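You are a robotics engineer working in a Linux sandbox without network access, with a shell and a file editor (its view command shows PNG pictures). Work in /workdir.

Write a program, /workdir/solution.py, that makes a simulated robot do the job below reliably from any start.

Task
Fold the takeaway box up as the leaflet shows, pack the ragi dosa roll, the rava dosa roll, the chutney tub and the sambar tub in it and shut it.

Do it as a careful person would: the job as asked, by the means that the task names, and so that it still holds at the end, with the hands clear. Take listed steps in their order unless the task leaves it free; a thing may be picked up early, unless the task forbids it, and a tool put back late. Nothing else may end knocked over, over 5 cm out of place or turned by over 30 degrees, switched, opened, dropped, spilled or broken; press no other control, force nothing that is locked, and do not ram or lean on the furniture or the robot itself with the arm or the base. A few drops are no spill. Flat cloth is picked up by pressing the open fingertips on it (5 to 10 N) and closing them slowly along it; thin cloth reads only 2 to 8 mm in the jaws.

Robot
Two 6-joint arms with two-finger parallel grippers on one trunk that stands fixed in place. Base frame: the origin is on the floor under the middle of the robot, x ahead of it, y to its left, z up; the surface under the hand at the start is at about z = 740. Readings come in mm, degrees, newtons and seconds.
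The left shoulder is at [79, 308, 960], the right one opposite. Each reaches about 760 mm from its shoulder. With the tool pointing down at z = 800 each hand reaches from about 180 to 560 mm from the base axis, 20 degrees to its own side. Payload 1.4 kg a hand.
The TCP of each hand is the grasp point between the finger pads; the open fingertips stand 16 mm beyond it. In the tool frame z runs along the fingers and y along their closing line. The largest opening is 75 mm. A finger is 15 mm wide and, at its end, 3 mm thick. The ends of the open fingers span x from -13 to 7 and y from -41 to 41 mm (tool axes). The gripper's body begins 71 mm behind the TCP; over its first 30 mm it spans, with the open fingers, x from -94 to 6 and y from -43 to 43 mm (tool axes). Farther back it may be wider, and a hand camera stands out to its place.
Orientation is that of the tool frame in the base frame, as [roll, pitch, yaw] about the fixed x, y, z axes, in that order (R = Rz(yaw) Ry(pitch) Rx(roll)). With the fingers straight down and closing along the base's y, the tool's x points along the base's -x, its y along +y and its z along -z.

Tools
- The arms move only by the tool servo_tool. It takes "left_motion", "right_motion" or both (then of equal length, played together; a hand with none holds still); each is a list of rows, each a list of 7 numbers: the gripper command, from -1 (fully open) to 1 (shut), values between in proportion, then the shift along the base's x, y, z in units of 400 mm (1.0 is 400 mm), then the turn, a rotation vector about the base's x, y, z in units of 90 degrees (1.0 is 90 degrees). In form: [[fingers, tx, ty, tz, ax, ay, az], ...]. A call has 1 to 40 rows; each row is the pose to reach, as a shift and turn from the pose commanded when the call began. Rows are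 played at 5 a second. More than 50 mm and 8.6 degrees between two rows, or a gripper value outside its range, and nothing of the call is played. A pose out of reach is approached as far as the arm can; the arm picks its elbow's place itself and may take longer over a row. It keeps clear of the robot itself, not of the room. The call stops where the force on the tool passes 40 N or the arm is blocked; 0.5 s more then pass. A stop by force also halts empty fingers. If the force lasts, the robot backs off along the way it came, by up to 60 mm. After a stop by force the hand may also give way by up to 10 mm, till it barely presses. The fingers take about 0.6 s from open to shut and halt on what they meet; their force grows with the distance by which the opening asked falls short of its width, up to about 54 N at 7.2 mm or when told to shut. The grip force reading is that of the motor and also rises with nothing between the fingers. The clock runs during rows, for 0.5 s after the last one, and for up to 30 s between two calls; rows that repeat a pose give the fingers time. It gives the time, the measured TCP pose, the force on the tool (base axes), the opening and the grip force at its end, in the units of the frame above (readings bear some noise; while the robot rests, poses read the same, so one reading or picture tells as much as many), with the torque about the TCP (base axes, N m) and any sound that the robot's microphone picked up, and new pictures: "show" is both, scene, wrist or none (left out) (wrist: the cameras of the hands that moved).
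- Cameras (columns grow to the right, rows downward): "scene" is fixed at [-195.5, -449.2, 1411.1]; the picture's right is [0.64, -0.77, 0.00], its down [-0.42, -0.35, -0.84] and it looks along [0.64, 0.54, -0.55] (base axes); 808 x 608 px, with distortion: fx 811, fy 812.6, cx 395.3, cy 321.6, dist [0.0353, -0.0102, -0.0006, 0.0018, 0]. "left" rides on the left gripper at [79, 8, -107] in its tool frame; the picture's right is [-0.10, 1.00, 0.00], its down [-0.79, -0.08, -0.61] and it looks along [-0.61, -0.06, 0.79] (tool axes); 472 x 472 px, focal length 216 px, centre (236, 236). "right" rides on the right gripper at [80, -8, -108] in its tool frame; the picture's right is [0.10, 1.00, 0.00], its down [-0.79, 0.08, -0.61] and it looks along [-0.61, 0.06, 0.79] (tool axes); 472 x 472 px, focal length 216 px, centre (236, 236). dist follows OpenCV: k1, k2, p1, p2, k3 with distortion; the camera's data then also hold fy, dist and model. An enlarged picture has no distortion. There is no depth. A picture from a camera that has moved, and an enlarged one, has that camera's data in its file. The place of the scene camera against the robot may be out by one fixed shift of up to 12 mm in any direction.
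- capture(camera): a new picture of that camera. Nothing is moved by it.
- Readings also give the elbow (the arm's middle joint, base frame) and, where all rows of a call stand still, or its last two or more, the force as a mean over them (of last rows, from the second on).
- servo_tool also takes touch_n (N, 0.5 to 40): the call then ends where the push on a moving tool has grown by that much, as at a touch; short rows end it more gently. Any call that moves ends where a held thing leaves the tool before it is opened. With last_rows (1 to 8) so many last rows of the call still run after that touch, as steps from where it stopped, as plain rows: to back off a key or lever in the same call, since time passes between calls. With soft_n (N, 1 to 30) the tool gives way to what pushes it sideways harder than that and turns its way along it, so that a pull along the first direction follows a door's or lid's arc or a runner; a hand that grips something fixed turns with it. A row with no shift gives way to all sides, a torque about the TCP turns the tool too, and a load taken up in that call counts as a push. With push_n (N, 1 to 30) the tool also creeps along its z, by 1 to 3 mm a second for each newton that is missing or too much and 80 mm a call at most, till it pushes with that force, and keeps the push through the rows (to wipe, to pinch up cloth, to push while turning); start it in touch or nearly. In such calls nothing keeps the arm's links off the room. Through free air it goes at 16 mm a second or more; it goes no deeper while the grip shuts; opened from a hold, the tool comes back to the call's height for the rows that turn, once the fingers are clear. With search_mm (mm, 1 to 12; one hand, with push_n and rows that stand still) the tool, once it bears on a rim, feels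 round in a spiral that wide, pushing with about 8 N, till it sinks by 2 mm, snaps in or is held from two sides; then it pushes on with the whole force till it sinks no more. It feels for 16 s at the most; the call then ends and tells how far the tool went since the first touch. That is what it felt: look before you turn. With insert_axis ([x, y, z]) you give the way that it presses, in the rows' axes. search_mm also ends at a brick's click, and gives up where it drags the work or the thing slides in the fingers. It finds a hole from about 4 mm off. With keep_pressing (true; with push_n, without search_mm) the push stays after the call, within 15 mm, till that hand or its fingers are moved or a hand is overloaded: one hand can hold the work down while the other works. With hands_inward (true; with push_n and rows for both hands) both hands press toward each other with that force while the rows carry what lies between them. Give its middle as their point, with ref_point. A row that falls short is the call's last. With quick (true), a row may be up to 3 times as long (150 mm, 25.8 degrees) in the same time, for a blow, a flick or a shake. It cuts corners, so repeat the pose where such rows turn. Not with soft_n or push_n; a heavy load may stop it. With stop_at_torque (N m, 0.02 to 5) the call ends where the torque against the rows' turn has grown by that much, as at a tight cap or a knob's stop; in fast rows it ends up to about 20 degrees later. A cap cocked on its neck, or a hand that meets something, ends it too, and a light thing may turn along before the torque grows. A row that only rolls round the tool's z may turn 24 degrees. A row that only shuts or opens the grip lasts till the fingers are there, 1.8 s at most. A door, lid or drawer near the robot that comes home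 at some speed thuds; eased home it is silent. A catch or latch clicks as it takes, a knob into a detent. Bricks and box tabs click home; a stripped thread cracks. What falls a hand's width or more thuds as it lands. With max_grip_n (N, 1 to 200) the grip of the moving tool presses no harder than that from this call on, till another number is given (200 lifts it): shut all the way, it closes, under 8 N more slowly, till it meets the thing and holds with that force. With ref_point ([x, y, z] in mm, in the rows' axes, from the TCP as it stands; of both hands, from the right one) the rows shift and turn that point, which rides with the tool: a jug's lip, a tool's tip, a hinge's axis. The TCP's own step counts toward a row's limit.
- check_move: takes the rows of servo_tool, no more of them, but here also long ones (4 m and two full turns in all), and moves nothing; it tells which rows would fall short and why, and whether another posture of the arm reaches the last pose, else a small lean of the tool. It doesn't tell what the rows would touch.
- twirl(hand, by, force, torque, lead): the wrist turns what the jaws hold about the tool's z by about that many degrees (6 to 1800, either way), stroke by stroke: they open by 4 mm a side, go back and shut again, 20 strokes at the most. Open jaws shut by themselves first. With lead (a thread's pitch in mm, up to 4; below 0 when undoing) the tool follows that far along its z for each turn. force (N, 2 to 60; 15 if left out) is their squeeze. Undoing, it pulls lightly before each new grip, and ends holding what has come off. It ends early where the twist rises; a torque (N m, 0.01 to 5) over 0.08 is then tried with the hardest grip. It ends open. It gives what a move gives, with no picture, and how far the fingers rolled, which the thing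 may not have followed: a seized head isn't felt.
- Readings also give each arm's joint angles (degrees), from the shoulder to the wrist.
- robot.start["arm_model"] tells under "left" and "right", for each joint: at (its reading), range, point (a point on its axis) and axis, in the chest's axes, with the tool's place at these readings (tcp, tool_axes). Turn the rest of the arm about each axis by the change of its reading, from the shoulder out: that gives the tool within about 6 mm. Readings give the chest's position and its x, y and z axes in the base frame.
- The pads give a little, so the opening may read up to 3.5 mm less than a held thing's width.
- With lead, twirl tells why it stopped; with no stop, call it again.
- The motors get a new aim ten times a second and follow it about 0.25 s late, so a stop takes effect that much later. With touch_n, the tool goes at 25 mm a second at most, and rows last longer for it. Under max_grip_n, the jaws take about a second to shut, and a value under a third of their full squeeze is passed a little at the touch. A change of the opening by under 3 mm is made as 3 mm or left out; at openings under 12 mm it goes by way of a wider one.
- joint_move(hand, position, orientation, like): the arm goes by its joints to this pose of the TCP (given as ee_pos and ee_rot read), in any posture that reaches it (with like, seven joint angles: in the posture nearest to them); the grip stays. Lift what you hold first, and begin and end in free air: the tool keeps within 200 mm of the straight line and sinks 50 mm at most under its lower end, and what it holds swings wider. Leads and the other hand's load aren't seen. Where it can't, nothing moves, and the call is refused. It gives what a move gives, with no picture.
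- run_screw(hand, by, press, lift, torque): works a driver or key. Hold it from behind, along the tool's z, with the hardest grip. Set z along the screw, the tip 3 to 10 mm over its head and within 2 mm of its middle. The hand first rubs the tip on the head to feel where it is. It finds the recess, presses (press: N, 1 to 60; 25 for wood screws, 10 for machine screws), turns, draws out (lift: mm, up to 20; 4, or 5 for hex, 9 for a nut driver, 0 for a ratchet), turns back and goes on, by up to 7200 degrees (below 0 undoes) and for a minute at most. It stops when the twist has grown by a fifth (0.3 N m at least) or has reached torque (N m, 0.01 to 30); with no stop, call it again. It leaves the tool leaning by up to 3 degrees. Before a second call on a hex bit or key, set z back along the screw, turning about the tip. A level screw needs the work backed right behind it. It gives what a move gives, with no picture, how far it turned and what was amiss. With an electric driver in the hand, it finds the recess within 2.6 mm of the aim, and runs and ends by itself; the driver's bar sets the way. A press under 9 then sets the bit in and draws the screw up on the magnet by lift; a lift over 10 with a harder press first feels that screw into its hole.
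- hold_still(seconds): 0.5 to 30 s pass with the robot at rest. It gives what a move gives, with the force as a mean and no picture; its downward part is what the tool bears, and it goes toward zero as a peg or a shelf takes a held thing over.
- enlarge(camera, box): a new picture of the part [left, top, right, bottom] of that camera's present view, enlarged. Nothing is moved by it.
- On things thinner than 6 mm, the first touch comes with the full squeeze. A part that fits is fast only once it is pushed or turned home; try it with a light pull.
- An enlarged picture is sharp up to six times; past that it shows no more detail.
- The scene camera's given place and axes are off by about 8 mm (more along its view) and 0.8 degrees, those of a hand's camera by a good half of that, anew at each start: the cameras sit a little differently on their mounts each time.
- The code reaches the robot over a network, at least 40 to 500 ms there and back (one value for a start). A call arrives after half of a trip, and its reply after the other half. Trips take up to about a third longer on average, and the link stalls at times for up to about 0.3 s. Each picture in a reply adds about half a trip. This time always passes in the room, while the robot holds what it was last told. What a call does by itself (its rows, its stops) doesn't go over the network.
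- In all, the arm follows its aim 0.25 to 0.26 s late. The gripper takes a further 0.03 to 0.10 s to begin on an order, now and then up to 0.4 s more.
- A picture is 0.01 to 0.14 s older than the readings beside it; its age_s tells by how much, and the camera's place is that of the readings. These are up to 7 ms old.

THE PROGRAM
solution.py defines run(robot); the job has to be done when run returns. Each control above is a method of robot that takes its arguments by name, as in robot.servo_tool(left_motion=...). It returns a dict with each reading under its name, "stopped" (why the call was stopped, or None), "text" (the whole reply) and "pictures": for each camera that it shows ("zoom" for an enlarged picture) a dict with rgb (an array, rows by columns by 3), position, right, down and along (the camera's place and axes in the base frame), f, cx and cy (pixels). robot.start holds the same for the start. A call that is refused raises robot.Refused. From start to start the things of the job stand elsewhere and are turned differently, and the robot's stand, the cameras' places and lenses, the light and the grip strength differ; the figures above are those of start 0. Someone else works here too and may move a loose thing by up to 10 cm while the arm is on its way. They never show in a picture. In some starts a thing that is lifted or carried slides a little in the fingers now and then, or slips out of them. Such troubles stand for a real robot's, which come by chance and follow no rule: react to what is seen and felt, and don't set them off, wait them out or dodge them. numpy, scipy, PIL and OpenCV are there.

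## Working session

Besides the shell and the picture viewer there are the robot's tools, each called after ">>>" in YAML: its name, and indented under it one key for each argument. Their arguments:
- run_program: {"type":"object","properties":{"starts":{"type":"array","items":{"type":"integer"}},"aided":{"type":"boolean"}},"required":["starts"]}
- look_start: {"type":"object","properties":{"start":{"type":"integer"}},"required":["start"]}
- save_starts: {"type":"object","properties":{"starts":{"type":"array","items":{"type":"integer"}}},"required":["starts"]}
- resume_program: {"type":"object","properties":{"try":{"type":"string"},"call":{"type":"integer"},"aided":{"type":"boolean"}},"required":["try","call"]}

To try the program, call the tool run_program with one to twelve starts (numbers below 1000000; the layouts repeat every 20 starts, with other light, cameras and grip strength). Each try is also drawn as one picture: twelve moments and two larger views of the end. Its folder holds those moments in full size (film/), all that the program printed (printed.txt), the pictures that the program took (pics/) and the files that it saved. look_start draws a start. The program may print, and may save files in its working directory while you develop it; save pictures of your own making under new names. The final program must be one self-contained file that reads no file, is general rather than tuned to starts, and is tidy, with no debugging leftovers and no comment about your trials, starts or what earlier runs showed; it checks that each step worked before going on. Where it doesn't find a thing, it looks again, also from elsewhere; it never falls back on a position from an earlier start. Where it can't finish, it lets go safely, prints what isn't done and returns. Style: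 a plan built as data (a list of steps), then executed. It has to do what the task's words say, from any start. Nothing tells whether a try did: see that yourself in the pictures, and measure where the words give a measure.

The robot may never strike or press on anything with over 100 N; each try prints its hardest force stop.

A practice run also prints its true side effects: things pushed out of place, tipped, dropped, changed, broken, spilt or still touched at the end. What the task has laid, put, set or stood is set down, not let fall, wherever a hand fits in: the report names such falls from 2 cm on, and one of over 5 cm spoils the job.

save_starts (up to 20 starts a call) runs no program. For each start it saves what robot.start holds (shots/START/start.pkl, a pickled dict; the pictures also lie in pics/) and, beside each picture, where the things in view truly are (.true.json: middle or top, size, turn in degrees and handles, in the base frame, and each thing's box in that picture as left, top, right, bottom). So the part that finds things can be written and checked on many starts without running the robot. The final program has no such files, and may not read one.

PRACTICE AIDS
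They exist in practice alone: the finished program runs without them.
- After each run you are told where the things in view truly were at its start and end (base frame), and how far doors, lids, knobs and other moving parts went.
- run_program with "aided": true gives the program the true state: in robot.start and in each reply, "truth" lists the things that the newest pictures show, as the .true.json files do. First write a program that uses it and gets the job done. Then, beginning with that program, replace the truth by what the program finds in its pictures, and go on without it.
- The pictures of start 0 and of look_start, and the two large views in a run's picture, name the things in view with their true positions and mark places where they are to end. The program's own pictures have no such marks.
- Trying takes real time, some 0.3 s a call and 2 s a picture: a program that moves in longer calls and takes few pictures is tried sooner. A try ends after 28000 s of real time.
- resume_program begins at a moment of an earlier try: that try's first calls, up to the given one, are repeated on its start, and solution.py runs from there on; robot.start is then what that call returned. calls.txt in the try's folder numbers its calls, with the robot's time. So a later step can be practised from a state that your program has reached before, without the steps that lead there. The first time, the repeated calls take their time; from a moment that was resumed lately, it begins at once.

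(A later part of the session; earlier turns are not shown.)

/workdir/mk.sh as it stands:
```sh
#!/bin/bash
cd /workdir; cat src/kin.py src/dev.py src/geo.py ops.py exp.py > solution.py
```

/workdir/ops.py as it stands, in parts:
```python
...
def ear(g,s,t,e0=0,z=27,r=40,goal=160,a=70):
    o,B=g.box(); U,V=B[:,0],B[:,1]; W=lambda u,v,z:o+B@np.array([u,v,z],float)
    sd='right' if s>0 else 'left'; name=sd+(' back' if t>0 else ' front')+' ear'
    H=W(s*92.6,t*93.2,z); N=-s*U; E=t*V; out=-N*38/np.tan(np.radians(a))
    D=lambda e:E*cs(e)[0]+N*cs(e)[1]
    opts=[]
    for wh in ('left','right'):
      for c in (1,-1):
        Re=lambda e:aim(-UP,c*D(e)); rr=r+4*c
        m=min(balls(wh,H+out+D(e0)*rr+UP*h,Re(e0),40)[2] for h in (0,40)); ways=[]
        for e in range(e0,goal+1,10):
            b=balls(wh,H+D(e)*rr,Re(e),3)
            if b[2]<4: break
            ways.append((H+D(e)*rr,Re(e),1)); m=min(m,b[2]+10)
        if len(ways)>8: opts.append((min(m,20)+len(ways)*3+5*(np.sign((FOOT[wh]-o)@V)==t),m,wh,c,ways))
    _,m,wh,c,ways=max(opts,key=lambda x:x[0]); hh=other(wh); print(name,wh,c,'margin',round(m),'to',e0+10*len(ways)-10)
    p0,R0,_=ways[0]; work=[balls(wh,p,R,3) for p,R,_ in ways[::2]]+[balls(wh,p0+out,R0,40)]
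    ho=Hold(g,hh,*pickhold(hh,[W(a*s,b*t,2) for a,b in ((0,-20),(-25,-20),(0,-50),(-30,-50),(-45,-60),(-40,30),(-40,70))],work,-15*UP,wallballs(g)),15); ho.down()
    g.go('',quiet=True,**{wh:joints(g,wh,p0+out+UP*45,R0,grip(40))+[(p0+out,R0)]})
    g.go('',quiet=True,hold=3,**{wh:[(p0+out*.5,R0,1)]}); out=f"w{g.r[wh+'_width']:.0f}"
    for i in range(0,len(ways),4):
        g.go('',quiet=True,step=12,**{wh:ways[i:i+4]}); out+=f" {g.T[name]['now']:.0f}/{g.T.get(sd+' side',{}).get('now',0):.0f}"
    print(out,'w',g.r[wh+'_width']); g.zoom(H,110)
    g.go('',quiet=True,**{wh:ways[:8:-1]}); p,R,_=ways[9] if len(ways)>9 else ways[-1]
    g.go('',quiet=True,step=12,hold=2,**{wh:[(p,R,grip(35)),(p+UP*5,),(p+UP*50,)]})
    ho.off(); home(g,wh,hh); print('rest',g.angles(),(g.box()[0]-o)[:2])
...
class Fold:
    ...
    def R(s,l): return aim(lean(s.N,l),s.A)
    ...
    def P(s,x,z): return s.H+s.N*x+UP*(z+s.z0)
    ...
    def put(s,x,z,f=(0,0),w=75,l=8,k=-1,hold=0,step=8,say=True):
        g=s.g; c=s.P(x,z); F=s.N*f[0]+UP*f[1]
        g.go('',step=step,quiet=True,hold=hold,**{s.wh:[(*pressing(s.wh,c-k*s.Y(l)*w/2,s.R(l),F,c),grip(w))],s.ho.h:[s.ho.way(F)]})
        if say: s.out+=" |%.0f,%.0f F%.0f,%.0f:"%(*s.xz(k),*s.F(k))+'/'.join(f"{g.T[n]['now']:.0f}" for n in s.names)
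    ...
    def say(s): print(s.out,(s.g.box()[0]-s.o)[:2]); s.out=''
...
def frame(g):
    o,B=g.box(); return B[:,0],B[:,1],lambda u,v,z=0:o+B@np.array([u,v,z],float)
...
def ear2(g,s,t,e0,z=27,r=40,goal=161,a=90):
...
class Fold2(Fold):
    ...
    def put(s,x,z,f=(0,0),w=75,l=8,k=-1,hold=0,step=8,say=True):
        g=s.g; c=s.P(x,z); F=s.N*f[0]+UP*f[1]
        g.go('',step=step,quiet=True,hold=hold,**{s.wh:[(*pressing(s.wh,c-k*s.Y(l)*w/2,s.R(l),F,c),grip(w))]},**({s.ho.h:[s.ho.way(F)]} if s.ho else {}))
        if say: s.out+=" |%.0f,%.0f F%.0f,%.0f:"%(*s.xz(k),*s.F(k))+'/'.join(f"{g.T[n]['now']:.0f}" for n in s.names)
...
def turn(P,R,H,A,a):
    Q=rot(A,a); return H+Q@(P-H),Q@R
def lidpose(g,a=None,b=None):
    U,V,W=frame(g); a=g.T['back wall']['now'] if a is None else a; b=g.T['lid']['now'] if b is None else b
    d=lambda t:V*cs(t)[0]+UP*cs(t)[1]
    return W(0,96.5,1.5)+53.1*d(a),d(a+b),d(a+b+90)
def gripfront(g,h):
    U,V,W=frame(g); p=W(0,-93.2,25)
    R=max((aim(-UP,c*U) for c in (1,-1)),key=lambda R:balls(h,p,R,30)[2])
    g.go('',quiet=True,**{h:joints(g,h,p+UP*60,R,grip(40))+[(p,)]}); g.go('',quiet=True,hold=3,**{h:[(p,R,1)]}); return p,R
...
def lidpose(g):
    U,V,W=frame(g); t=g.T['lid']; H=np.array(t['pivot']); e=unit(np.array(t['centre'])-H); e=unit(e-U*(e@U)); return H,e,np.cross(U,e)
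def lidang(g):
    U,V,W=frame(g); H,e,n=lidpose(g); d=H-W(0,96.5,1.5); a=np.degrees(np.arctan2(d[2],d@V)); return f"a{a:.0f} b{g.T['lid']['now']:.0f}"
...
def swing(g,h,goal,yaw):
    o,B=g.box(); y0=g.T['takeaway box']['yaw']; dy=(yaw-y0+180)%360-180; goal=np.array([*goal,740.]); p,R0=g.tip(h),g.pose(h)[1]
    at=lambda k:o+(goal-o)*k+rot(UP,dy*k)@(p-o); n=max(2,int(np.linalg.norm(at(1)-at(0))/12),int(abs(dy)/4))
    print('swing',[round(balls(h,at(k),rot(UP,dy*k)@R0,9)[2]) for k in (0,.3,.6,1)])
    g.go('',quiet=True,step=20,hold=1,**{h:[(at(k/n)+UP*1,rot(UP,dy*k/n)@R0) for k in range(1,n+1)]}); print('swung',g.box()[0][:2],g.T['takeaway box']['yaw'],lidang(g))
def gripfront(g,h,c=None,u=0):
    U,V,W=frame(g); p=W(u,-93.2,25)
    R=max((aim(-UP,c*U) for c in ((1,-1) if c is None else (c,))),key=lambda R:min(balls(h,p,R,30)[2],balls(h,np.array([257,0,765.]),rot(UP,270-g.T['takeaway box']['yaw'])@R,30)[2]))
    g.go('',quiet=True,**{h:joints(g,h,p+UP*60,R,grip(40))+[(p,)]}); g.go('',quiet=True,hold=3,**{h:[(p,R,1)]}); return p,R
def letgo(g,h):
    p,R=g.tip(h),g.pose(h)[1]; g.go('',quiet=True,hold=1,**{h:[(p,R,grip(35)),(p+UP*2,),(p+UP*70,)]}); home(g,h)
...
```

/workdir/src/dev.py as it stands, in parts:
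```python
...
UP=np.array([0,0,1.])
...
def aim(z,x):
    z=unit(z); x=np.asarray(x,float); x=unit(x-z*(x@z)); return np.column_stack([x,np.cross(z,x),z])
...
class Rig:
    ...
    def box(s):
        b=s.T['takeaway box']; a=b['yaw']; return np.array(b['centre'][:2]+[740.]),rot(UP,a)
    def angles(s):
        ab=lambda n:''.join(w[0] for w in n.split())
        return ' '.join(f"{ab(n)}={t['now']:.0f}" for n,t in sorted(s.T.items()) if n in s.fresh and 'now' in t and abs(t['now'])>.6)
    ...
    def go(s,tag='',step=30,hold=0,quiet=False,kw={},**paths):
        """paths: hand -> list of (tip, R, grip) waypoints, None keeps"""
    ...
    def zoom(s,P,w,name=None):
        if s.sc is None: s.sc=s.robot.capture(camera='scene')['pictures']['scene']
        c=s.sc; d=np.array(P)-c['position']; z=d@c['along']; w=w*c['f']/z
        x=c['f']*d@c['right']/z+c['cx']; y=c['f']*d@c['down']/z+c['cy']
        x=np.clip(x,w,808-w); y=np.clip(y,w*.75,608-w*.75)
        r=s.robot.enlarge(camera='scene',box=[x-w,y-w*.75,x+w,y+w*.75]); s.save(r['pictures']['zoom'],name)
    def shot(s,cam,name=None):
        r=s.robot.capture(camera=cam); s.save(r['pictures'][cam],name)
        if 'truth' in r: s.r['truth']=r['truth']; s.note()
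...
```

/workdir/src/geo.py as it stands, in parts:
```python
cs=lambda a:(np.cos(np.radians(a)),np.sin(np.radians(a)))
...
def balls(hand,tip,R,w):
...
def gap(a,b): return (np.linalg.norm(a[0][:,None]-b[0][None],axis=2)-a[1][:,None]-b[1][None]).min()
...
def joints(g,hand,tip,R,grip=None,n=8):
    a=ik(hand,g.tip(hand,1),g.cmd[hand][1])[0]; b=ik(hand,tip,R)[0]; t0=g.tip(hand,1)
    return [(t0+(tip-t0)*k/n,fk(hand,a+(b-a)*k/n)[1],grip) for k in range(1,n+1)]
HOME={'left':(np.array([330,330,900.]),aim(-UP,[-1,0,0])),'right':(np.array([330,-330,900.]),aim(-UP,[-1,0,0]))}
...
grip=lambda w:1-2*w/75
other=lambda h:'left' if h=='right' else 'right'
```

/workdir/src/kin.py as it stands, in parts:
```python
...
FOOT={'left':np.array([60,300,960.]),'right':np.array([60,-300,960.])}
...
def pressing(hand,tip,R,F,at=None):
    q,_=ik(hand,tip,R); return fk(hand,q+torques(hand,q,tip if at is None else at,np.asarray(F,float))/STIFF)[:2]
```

>>> resume_program:
  try: "045_start5"
  call: 248
  aided: true

```text
start 5: the program ran to its end; ended at 627 s after 47 calls; force stops 0; side effects: dosa box front is still touched; dosa box inner is still touched; picture: runs/050_start5/film.png
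truly, at the start (base frame, mm): takeaway box middle [407.0, 28.0, 741.0], turned 161.0 degrees; ragi dosa roll middle [550.0, -489.0, 756.0], turned -71.0 degrees; takeaway box inside top [406.0, 26.0, 743.0], turned 161.0 degrees; rava dosa roll middle [568.0, -547.0, 756.0], turned -74.0 degrees; chutney tub middle [325.0, 354.0, 754.0], turned 168.0 degrees; sambar tub middle [636.0, 238.0, 754.0], turned 30.0 degrees; takeaway box lid middle [328.0, -200.0, 741.0], turned to 0.0 degrees (shut 90.0, open 0.0); takeaway box lid flap middle [290.0, -308.0, 741.0], turned to 0.0 degrees (shut 90.0, open 0.0); takeaway box left lid wing middle [428.0, -239.0, 741.0], turned to 0.0 degrees (shut 90.0, open 0.0); takeaway box right lid wing middle [224.0, -168.0, 741.0], turned to 0.0 degrees (shut 90.0, open 0.0); takeaway box back wall middle [366.0, -89.0, 741.0], turned to -0.0 degrees (shut 90.0, open 0.0); takeaway box left back ear middle [478.0, -127.0, 742.0], turned to 0.0 degrees (shut 90.0, open 0.0); takeaway box right back ear middle [255.0, -50.0, 742.0], turned to 0.0 degrees (shut 90.0, open 0.0); takeaway box right front ear middle [335.0, 182.0, 741.0], turned to 0.0 degrees (shut 90.0, open 0.0); takeaway box left side middle [518.0, -11.0, 741.0], turned to -0.0 degrees (shut 90.0, open 0.0); takeaway box right side middle [295.0, 66.0, 741.0], turned to -0.0 degrees (shut 90.0, open 0.0)
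truly, at the end (base frame, mm): takeaway box middle [366.0, -1.0, 741.0], turned -108.0 degrees; ragi dosa roll middle [550.0, -489.0, 756.0], turned -71.0 degrees; takeaway box inside top [367.0, -1.0, 743.0], turned -108.0 degrees; rava dosa roll middle [568.0, -547.0, 756.0], turned -74.0 degrees; chutney tub middle [325.0, 354.0, 754.0], turned 168.0 degrees; sambar tub middle [636.0, 238.0, 754.0], turned 30.0 degrees; takeaway box wall top middle [278.0, 28.0, 795.0], turned to 88.8 degrees (shut 90.0, open 0.0); takeaway box front wall middle [274.0, 29.0, 768.0], turned to 90.4 degrees (shut 90.0, open 0.0); takeaway box right side middle [337.0, -88.0, 768.0], turned to 89.2 degrees (shut 90.0, open 0.0); takeaway box left side middle [394.0, 86.0, 768.0], turned to 89.2 degrees (shut 90.0, open 0.0); takeaway box right back ear middle [437.0, -90.0, 768.0], turned to 85.5 degrees (shut 90.0, open 0.0); takeaway box left back ear middle [477.0, 28.0, 768.0], turned to 82.8 degrees (shut 90.0, open 0.0); takeaway box back wall middle [482.0, -39.0, 745.0], turned to 8.3 degrees (shut 90.0, open 0.0); takeaway box right lid wing middle [506.0, -161.0, 838.0], turned to 0.1 degrees (shut 90.0, open 0.0); takeaway box lid middle [538.0, -58.0, 835.0], turned to 60.6 degrees (shut 90.0, open 0.0); takeaway box left lid wing middle [573.0, 44.0, 838.0], turned to 0.1 degrees (shut 90.0, open 0.0)
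truly, parts that move: takeaway box lid turns from 90 (shut) to 0 (open) degrees: 0 at the start, -1.4 to 122.9 on the way, 60.6 at the end; takeaway box lid flap turns from 90 (shut) to 0 (open) degrees: 0 at the start, -14.2 to 3.5 on the way, -14.2 at the end; takeaway box left lid wing turns from 90 (shut) to 0 (open) degrees: 0 at the start, 0 to 0.1 on the way, 0.1 at the end; takeaway box right lid wing turns from 90 (shut) to 0 (open) degrees: 0 at the start, 0 to 0.2 on the way, 0.1 at the end; takeaway box back wall turns from 90 (shut) to 0 (open) degrees: -0 at the start, -2 to 27 on the way, 8.3 at the end; takeaway box left back ear turns from 90 (shut) to 0 (open) degrees: 0 at the start, 0 to 89.3 on the way, 82.8 at the end; takeaway box right back ear turns from 90 (shut) to 0 (open) degrees: 0 at the start, 0 to 89.3 on the way, 85.5 at the end; takeaway box right front ear turns from 90 (shut) to 0 (open) degrees: 0 at the start, 0 to 0 on the way, 0 at the end
margin 14
 |-205,75 F4,-2:29 a2 b29 |-176,123 F-1,2:31 a12 b31 |-140,163 F1,1:33 a22 b33 |-93,193 F1,1:48 a25 b48 |-39,212 F2,0:65 a25 b65 [ 1. 12.]
 |-86,44 F1,-0:44 a13 b44 t0 |-68,47 F2,-1:48 a14 b48 t0 |-51,48 F2,-0:52 a15 b52 t0 |-39,49 F5,-0:60 a23 b60 t0 |-18,50 F6,-0:100 a27 b100 t0 |-2,53 F5,-1:120 a23 b120 t0 |4,53 F9,-6:123 a25 b123 t0 |7,53 F15,-9:123 a25 b123 t0 [ 0. 14.]
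rest a8 b62 bw=9 fw=90 lbe=83 ls=89 l=62 lf=-14 rbe=86 rs=89 wt=90
swing [84, 56, 37, -48]
  !!  601  left (row 19: joint 6 at its end (1 is at the shoulder); short by
swung [365.  -1.] -109.0 a8 b61
[-20, 30, 47, 49, 37, 11, -29, -57, -83]
  !!  606  right(row 12: joint 4 at its end (1 is at the shoulder); short by
  !!  607  right(row 3: joint 4 at its end (1 is at the shoulder); short by 
  !!  609  right(row 2: joint 4 at its end (1 is at the shoulder); short by 
  !!  616  right(row 1: joint 4 at its end (1 is at the shoulder); short by 
  !!  618  right(row 1: joint 4 at its end (1 is at the shoulder); short by 
  !!  620  right(row 1: joint 4 at its end (1 is at the shoulder); short by 
  !!  622  right(row 6: joint 4 at its end (1 is at the shoulder); short by 
w0 0(a8 b61 y-108 w0 f-14) 0(a8 b61 y-108 w0 f-14) 0(a8 b61 y-108 w0 f-14) 0(a8 b61 y-108 w0 f-14) 0(a8 b61 y-108 w0 f-14) 0(a8 b61 y-108 w0 f-14) rest bw=8 fw=90 lbe=83 ls=89 l=61 rbe=86 rs=89 wt=89 a8 b61
```

```bash
cd /workdir
cat tmp/lay2.py; python3 tmp/lay2.py; ls -t tmp/*.png | head -3
```

```text
import sys,json,glob; sys.path.insert(0,'tmp')
from ortho import *
import pickle
def truth(i):
    T={}
    for f in glob.glob(f'shots/{i}/pics/*.true.json'):
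        d=json.load(open(f))
        for t in (d if isinstance(d,list) else d.get('things',d)): T[t['name']]=t
    return T
OUT=np.array([(-89,-210),(89,-210),(93,-153),(143,-153),(145,153),(92,153),(133,204),(133,307),(82,333),(70,377),(-70,377),(-82,333),(-133,307),(-133,204),(-92,153),(-145,153),(-143,-153),(-93,-153)],float)
if __name__=='__main__':
  ims=[]; s=.29; names=set()
  for i in range(20):
    c=pickle.load(open(f'shots/{i}/start.pkl','rb'))['pictures']['scene']; T=truth(i); names|=set(T)
    Y,X=np.meshgrid(np.arange(700,-700,-1/s),np.arange(900,50,-1/s))
    m=proj(c,np.stack([X,Y,X*0+740],-1)).astype(np.float32)
    im=(cv2.remap(c['rgb'],m[...,0],m[...,1],cv2.INTER_LINEAR)*.8).astype(np.uint8)
    px=lambda P:np.stack([(700-P[...,1])*s,(900-P[...,0])*s],-1).astype(np.int32)
    def poly(t,P,col):
        a=np.radians(t['yaw']); R=np.array([[np.cos(a),-np.sin(a)],[np.sin(a),np.cos(a)]]); cv2.polylines(im,[px(P@R.T+t['centre'][:2])],True,col,1)
    poly(T['takeaway box'],OUT,(255,255,0))
    for n,t in T.items():
        if 'takeaway' in n or 'centre' not in t or 'size' not in t: continue
        poly(t,np.array([[1,1],[1,-1],[-1,-1],[-1,1]])*np.array(t['size'][:2])/2,(0,255,255))
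    for y in (300,-300): cv2.circle(im,tuple(map(int,px(np.array([60,y])))),int(535*s),(90,90,255))
    cv2.line(im,(0,int(650*s)),(999,int(650*s)),(90,90,255))
    cv2.putText(im,str(i),(3,20),0,.7,(255,255,255),2); ims.append(im)
  Image.fromarray(np.vstack([np.hstack(ims[r*4:r*4+4]) for r in range(5)])).save('tmp/m.png'); print([n for n in names if 'takeaway' not in n])
['chutney tub', 'ragi dosa roll', 'steel dosa platter', 'rava dosa roll', 'sambar tub']
tmp/m.png
tmp/ortho.png
tmp/leaf.png
```

View /workdir/tmp/m.png

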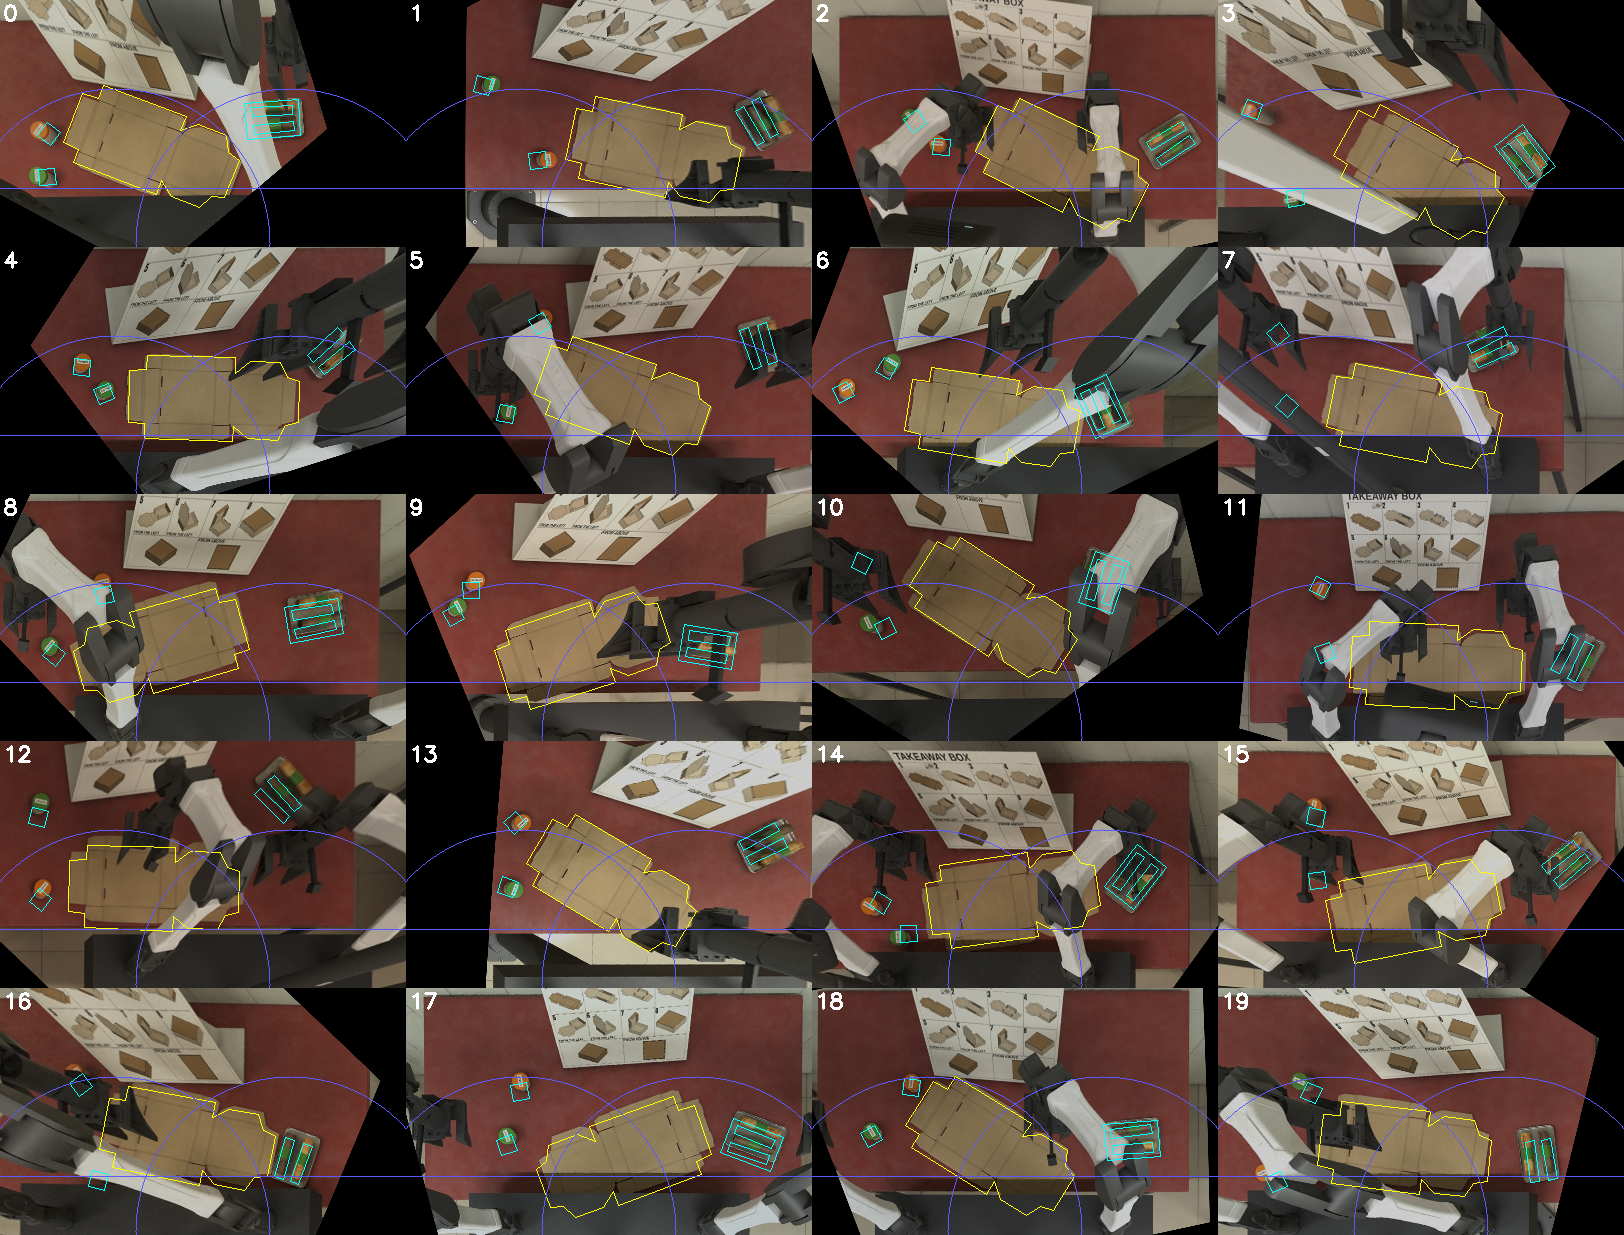

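```bash
cd /workdir
cat >> ops.py <<'EOF'
def back3(g,wh):
    U,V,W=frame(g); hh=other(wh); p,R=gripfront(g,hh,1); H=W(0,-98,0)
    f=Fold2(g,wh,W(0,96.5),-V,('lid',),((-300,5,55,0,0),(-160,160,55,0,2),(0,225,55,0,3),(90,170,45,0,3)))
    g.go('',quiet=True,**{wh:joints(g,wh,f.P(-305,60),f.R(55),1)}); f.put(-305,12,w=0,l=55,step=15,say=False)
    g.go('',quiet=True,hold=1,**{hh:[turn(p,R,H,U,8)]})
    f.put(-250,14,w=0,l=55,step=15,say=False); f.put(-235,45,w=0,l=55,step=15,say=False)
    g.go('',quiet=True,hold=1,**{hh:[(p,R),pressing(hh,p,R,-8*UP)]})
    for a in (20,35,50,62,74,86,98,110,120): r=215-a*.35; f.put(-r*cs(a)[0]-2,r*cs(a)[1],(2,0),w=0,l=55 if a<90 else 45,step=25); f.out+=' '+lidang(g)
    f.say()
    for a in (100,80,60,45): f.put(-190*cs(a)[0]-2,190*cs(a)[1],w=0,l=55,step=25,say=False)
    f.put(-230,140,w=0,l=55,step=25,say=False); g.shot(hh); print('rest',lidang(g),g.angles())
def flap(g,wh,goal=150,low=15):
    U,V,W=frame(g); H,e,n=lidpose(g); H1=W(0,96.5,1.5); P=H+e*183.2; el=np.degrees(np.arctan2(e[2],e@V)); d=lambda t:V*cs(t)[0]+UP*cs(t)[1]
    rho=np.linalg.norm(P-H1); pa=np.degrees(np.arctan2((P-H1)[2],(P-H1)@V))
    c=max((1,-1),key=lambda c:balls(wh,P,aim(-UP,c*U),3)[2])
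    def at(E,f):
        k=(E-low)/(el-low); return H1+d(low+(pa-low)*k)*(235+(rho-235)*k)+d(E+f)*16,aim(-d(E+f),c*U),1
    ways=[at(el+(low-el)*min(1,f/goal*1.3),f) for f in range(0,goal+1,10)]; print([round(balls(wh,p,R,3)[2]) for p,R,_ in ways[::2]]); p0,R0,_=ways[0]
    g.go('',quiet=True,**{wh:[(p0+e*75-n*60,),(p0+e*75,R0,grip(60)),(p0,R0)]}); g.go('',quiet=True,hold=3,**{wh:[ways[0]]}); out=f"w{g.r[wh+'_width']:.0f}"
    for i in range(0,len(ways),3):
        g.go('',quiet=True,step=15,**{wh:ways[i:i+3]}); out+=f" {g.T['lid flap']['now']:.0f}({lidang(g)} w{g.r[wh+'_width']:.0f})"
    back=[at(low+(el-8-low)*k,goal-(goal-92)*min(1,1.4*k)) for k in (.2,.4,.6,.8,1)]
    g.go('',quiet=True,step=15,**{wh:back}); p,R,_=back[-1]
    g.go('',quiet=True,step=12,hold=2,**{wh:[(p,R,grip(35)),(p-R[:,2]*5,),(p-R[:,2]*55,),(p-R[:,2]*55+UP*60,)]}); g.go('',quiet=True,**{wh:joints(g,wh,HOME[wh][0]+UP*100,HOME[wh][1])}); print(out,'rest',g.angles(),lidang(g))
def gripside(g,h,s,c,v=-30):
    U,V,W=frame(g); p=W(s*91.6,v,25); R=aim(-UP,c*V)
    g.go('',quiet=True,**{h:joints(g,h,p+UP*60,R,grip(40))+[(p,)]}); g.go('',quiet=True,hold=3,**{h:[(p,R,1)]})
def wings(g,goal=100,r=22,dep=120,psi=55):
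    U,V,W=frame(g); H,e,n=lidpose(g); ways={}
    for h in ('left','right'):
        s=np.sign((FOOT[h]-H)@U); Hh=H+s*87*U+e*dep; D=lambda c:s*U*cs(c)[0]+n*cs(c)[1]
        k=max((1,-1),key=lambda k:min(balls(h,Hh+D(c)*r,aim(-e*cs(psi)[0]-D(c)*cs(psi)[1],k*D(c)),3)[2] for c in (0,50,goal)))
        ways[h]=[(Hh+D(c)*r,aim(-e*cs(psi)[0]-D(c)*cs(psi)[1],k*D(c)),1) for c in range(0,goal+1,10)]
        print(k,[round(balls(h,p,R,3)[2]) for p,R,_ in ways[h][::2]])
    print('gap',[round(gap(balls('left',a[0],a[1],3),balls('right',b[0],b[1],3))) for a,b in zip(ways['left'][::2],ways['right'][::2])])
    g.go('',quiet=True,**{h:joints(g,h,w[0][0]-w[0][1][:,2]*70,w[0][1],grip(60))+[w[0][:2]] for h,w in ways.items()})
    g.go('',quiet=True,hold=3,**{h:[w[0]] for h,w in ways.items()}); out=f"w{g.r['left_width']:.0f},{g.r['right_width']:.0f}"
    for i in range(0,goal//10+1,3):
        g.go('',quiet=True,step=12,**{h:w[i:i+3] for h,w in ways.items()}); out+=f" {g.T['left lid wing']['now']:.0f}/{g.T['right lid wing']['now']:.0f}({lidang(g)} w{g.r['left_width']:.0f})"
    g.zoom(H,200); g.go('',quiet=True,**{h:w[:4:-1] for h,w in ways.items()})
    g.go('',quiet=True,step=12,hold=2,**{h:[(w[5][0],w[5][1],grip(35)),(w[5][0]-w[5][1][:,2]*5,),(w[5][0]-w[5][1][:,2]*70,)] for h,w in ways.items()})
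    g.go('',quiet=True,**{h:joints(g,h,*HOME[h]) for h in ways}); print(out,'rest',g.angles(),lidang(g),g.box()[0],g.T['takeaway box']['yaw'])
EOF
cat > exp.py <<'EOF'
def run(robot):
    g=Rig(robot); g.shot('right'); g.shot('left')
    ear2(g,-1,1,79); back3(g,'right'); flap(g,'right'); letgo(g,'left')
    gripside(g,'left',-1,-1); swing(g,'left',(345,0),270); letgo(g,'left'); g.shot('left'); wings(g)
EOF
./mk.sh
```

```text
(no output)
```

>>> resume_program:
  try: "045_start5"
  call: 248
  aided: true

```text
start 5: the program ran to its end; ended at 696 s after 71 calls; force stops 0; side effects: none; picture: runs/051_start5/film.png
truly, at the start (base frame, mm): takeaway box middle [407.0, 28.0, 741.0], turned 161.0 degrees; ragi dosa roll middle [550.0, -489.0, 756.0], turned -71.0 degrees; takeaway box inside top [406.0, 26.0, 743.0], turned 161.0 degrees; rava dosa roll middle [568.0, -547.0, 756.0], turned -74.0 degrees; chutney tub middle [325.0, 354.0, 754.0], turned 168.0 degrees; sambar tub middle [636.0, 238.0, 754.0], turned 30.0 degrees; takeaway box lid middle [328.0, -200.0, 741.0], turned to 0.0 degrees (shut 90.0, open 0.0); takeaway box lid flap middle [290.0, -308.0, 741.0], turned to 0.0 degrees (shut 90.0, open 0.0); takeaway box left lid wing middle [428.0, -239.0, 741.0], turned to 0.0 degrees (shut 90.0, open 0.0); takeaway box right lid wing middle [224.0, -168.0, 741.0], turned to 0.0 degrees (shut 90.0, open 0.0); takeaway box back wall middle [366.0, -89.0, 741.0], turned to -0.0 degrees (shut 90.0, open 0.0); takeaway box left back ear middle [478.0, -127.0, 742.0], turned to 0.0 degrees (shut 90.0, open 0.0); takeaway box right back ear middle [255.0, -50.0, 742.0], turned to 0.0 degrees (shut 90.0, open 0.0); takeaway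 box right front ear middle [335.0, 182.0, 741.0], turned to 0.0 degrees (shut 90.0, open 0.0); takeaway box left side middle [518.0, -11.0, 741.0], turned to -0.0 degrees (shut 90.0, open 0.0); takeaway box right side middle [295.0, 66.0, 741.0], turned to -0.0 degrees (shut 90.0, open 0.0)
truly, at the end (base frame, mm): takeaway box middle [350.0, 2.0, 741.0], turned -91.0 degrees; ragi dosa roll middle [550.0, -489.0, 756.0], turned -71.0 degrees; takeaway box inside top [351.0, 2.0, 743.0], turned -91.0 degrees; rava dosa roll middle [568.0, -547.0, 756.0], turned -74.0 degrees; chutney tub middle [325.0, 354.0, 754.0], turned 168.0 degrees; sambar tub middle [636.0, 238.0, 754.0], turned 30.0 degrees; takeaway box right side middle [348.0, -89.0, 768.0], turned to 89.2 degrees (shut 90.0, open 0.0); takeaway box right back ear middle [444.0, -62.0, 768.0], turned to 85.5 degrees (shut 90.0, open 0.0); takeaway box right lid wing middle [574.0, -110.0, 808.0], turned to 0.2 degrees (shut 90.0, open 0.0); steel dosa platter middle [559.0, -518.0, 744.0], turned -73.0 degrees; takeaway box wall top middle [256.0, 5.0, 795.0], turned to 88.2 degrees (shut 90.0, open 0.0); takeaway box front wall middle [253.0, 5.0, 768.0], turned to 89.5 degrees (shut 90.0, open 0.0); takeaway box back wall middle [472.0, 0.0, 748.0], turned to 13.0 degrees (shut 90.0, open 0.0); takeaway box lid middle [573.0, -2.0, 806.0], turned to 21.7 degrees (shut 90.0, open 0.0); takeaway box left front ear middle [257.0, 67.0, 768.0], turned to 89.6 degrees (shut 90.0, open 0.0); takeaway box left back ear middle [447.0, 63.0, 768.0], turned to 84.8 degrees (shut 90.0, open 0.0)
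truly, parts that move: takeaway box lid turns from 90 (shut) to 0 (open) degrees: 0 at the start, -1.5 to 51.9 on the way, 21.7 at the end; takeaway box lid flap turns from 90 (shut) to 0 (open) degrees: 0 at the start, -2.4 to 118 on the way, 65.5 at the end; takeaway box left lid wing turns from 90 (shut) to 0 (open) degrees: 0 at the start, 0 to 0.1 on the way, 0.1 at the end; takeaway box right lid wing turns from 90 (shut) to 0 (open) degrees: 0 at the start, 0 to 0.2 on the way, 0.2 at the end; takeaway box back wall turns from 90 (shut) to 0 (open) degrees: -0 at the start, -1.6 to 90.5 on the way, 13 at the end; takeaway box left back ear turns from 90 (shut) to 0 (open) degrees: 0 at the start, 0 to 147.9 on the way, 84.8 at the end; takeaway box right back ear turns from 90 (shut) to 0 (open) degrees: 0 at the start, 0 to 90 on the way, 85.5 at the end; takeaway box right front ear turns from 90 (shut) to 0 (open) degrees: 0 at the start, 0 to 90 on the way, 89.6 at the end
left back ear right 1 m49 79..161 w2 136 148 rest fw=90 lbe=85 rbe=85 rs=89 wt=88 [ 4. -3.]
margin 6
  !!  590  right(row 15: joint 4 at its end (1 is at the shoulder); short by
 |-196,73 F1,-1:22 a9 b22 |-166,117 F-0,1:25 a18 b25 |-128,151 F1,1:31 a25 b31 |-92,171 F1,1:31 a37 b31 |-53,183 F1,-0:32 a49 b32 |-13,186 F0,0:32 a61 b32 |26,182 F-0,-0:31 a74 b31 |62,170 F1,-2:30 a87 b30 |87,155 F3,-3:39 a91 b39 [-1.  5.]
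rest a33 b14 fw=90 iw=92 ls=89 l=14 lf=-1 rfe=90 rs=89 wt=89
[28, 39, 48, 55, 60, 61, 52, 10]
  !!  621  right(row 1: joint 4 at its end (1 is at the shoulder); short by 
  !!  635  right(row 2: joint 4 at its end (1 is at the shoulder); short by 
  !!  640  right(row 5: joint 4 at its end (1 is at the shoulder); short by 
w0 -1(a34 b14 w0) -0(a34 b18 w0) 3(a-1 b52 w0) 118(a-1 b33 w0) 110(a-1 b12 w0) 66(a1 b12 w0) rest fw=90 iw=91 lbe=85 ls=89 lf=66 rbe=86 rfe=90 rs=89 wt=89 a1 b12
swing [17, 52, 81, 31]
swung [350.   2.] -91.0 a179 b13
1 [74, 106, 102, 72, 49, 45]
1 [28, 72, 72, 51, 45, 43]
gap [215, 211, 192, 148, 92, -26]
  !!  672  right(row 7: joint 4 at its end (1 is at the shoulder); short by 
  !!  696  left (row 15: joint 4 at its end (1 is at the shoulder); short by
w0,0 0/0(a13 b22 w0) 0/0(a13 b22 w0) 0/0(a13 b22 w0) 0/0(a13 b22 w0) rest bw=13 fw=90 lbe=85 lfe=90 ls=89 l=22 rbe=86 wt=88 a13 b22 [350.   2. 740.] -91.0
```

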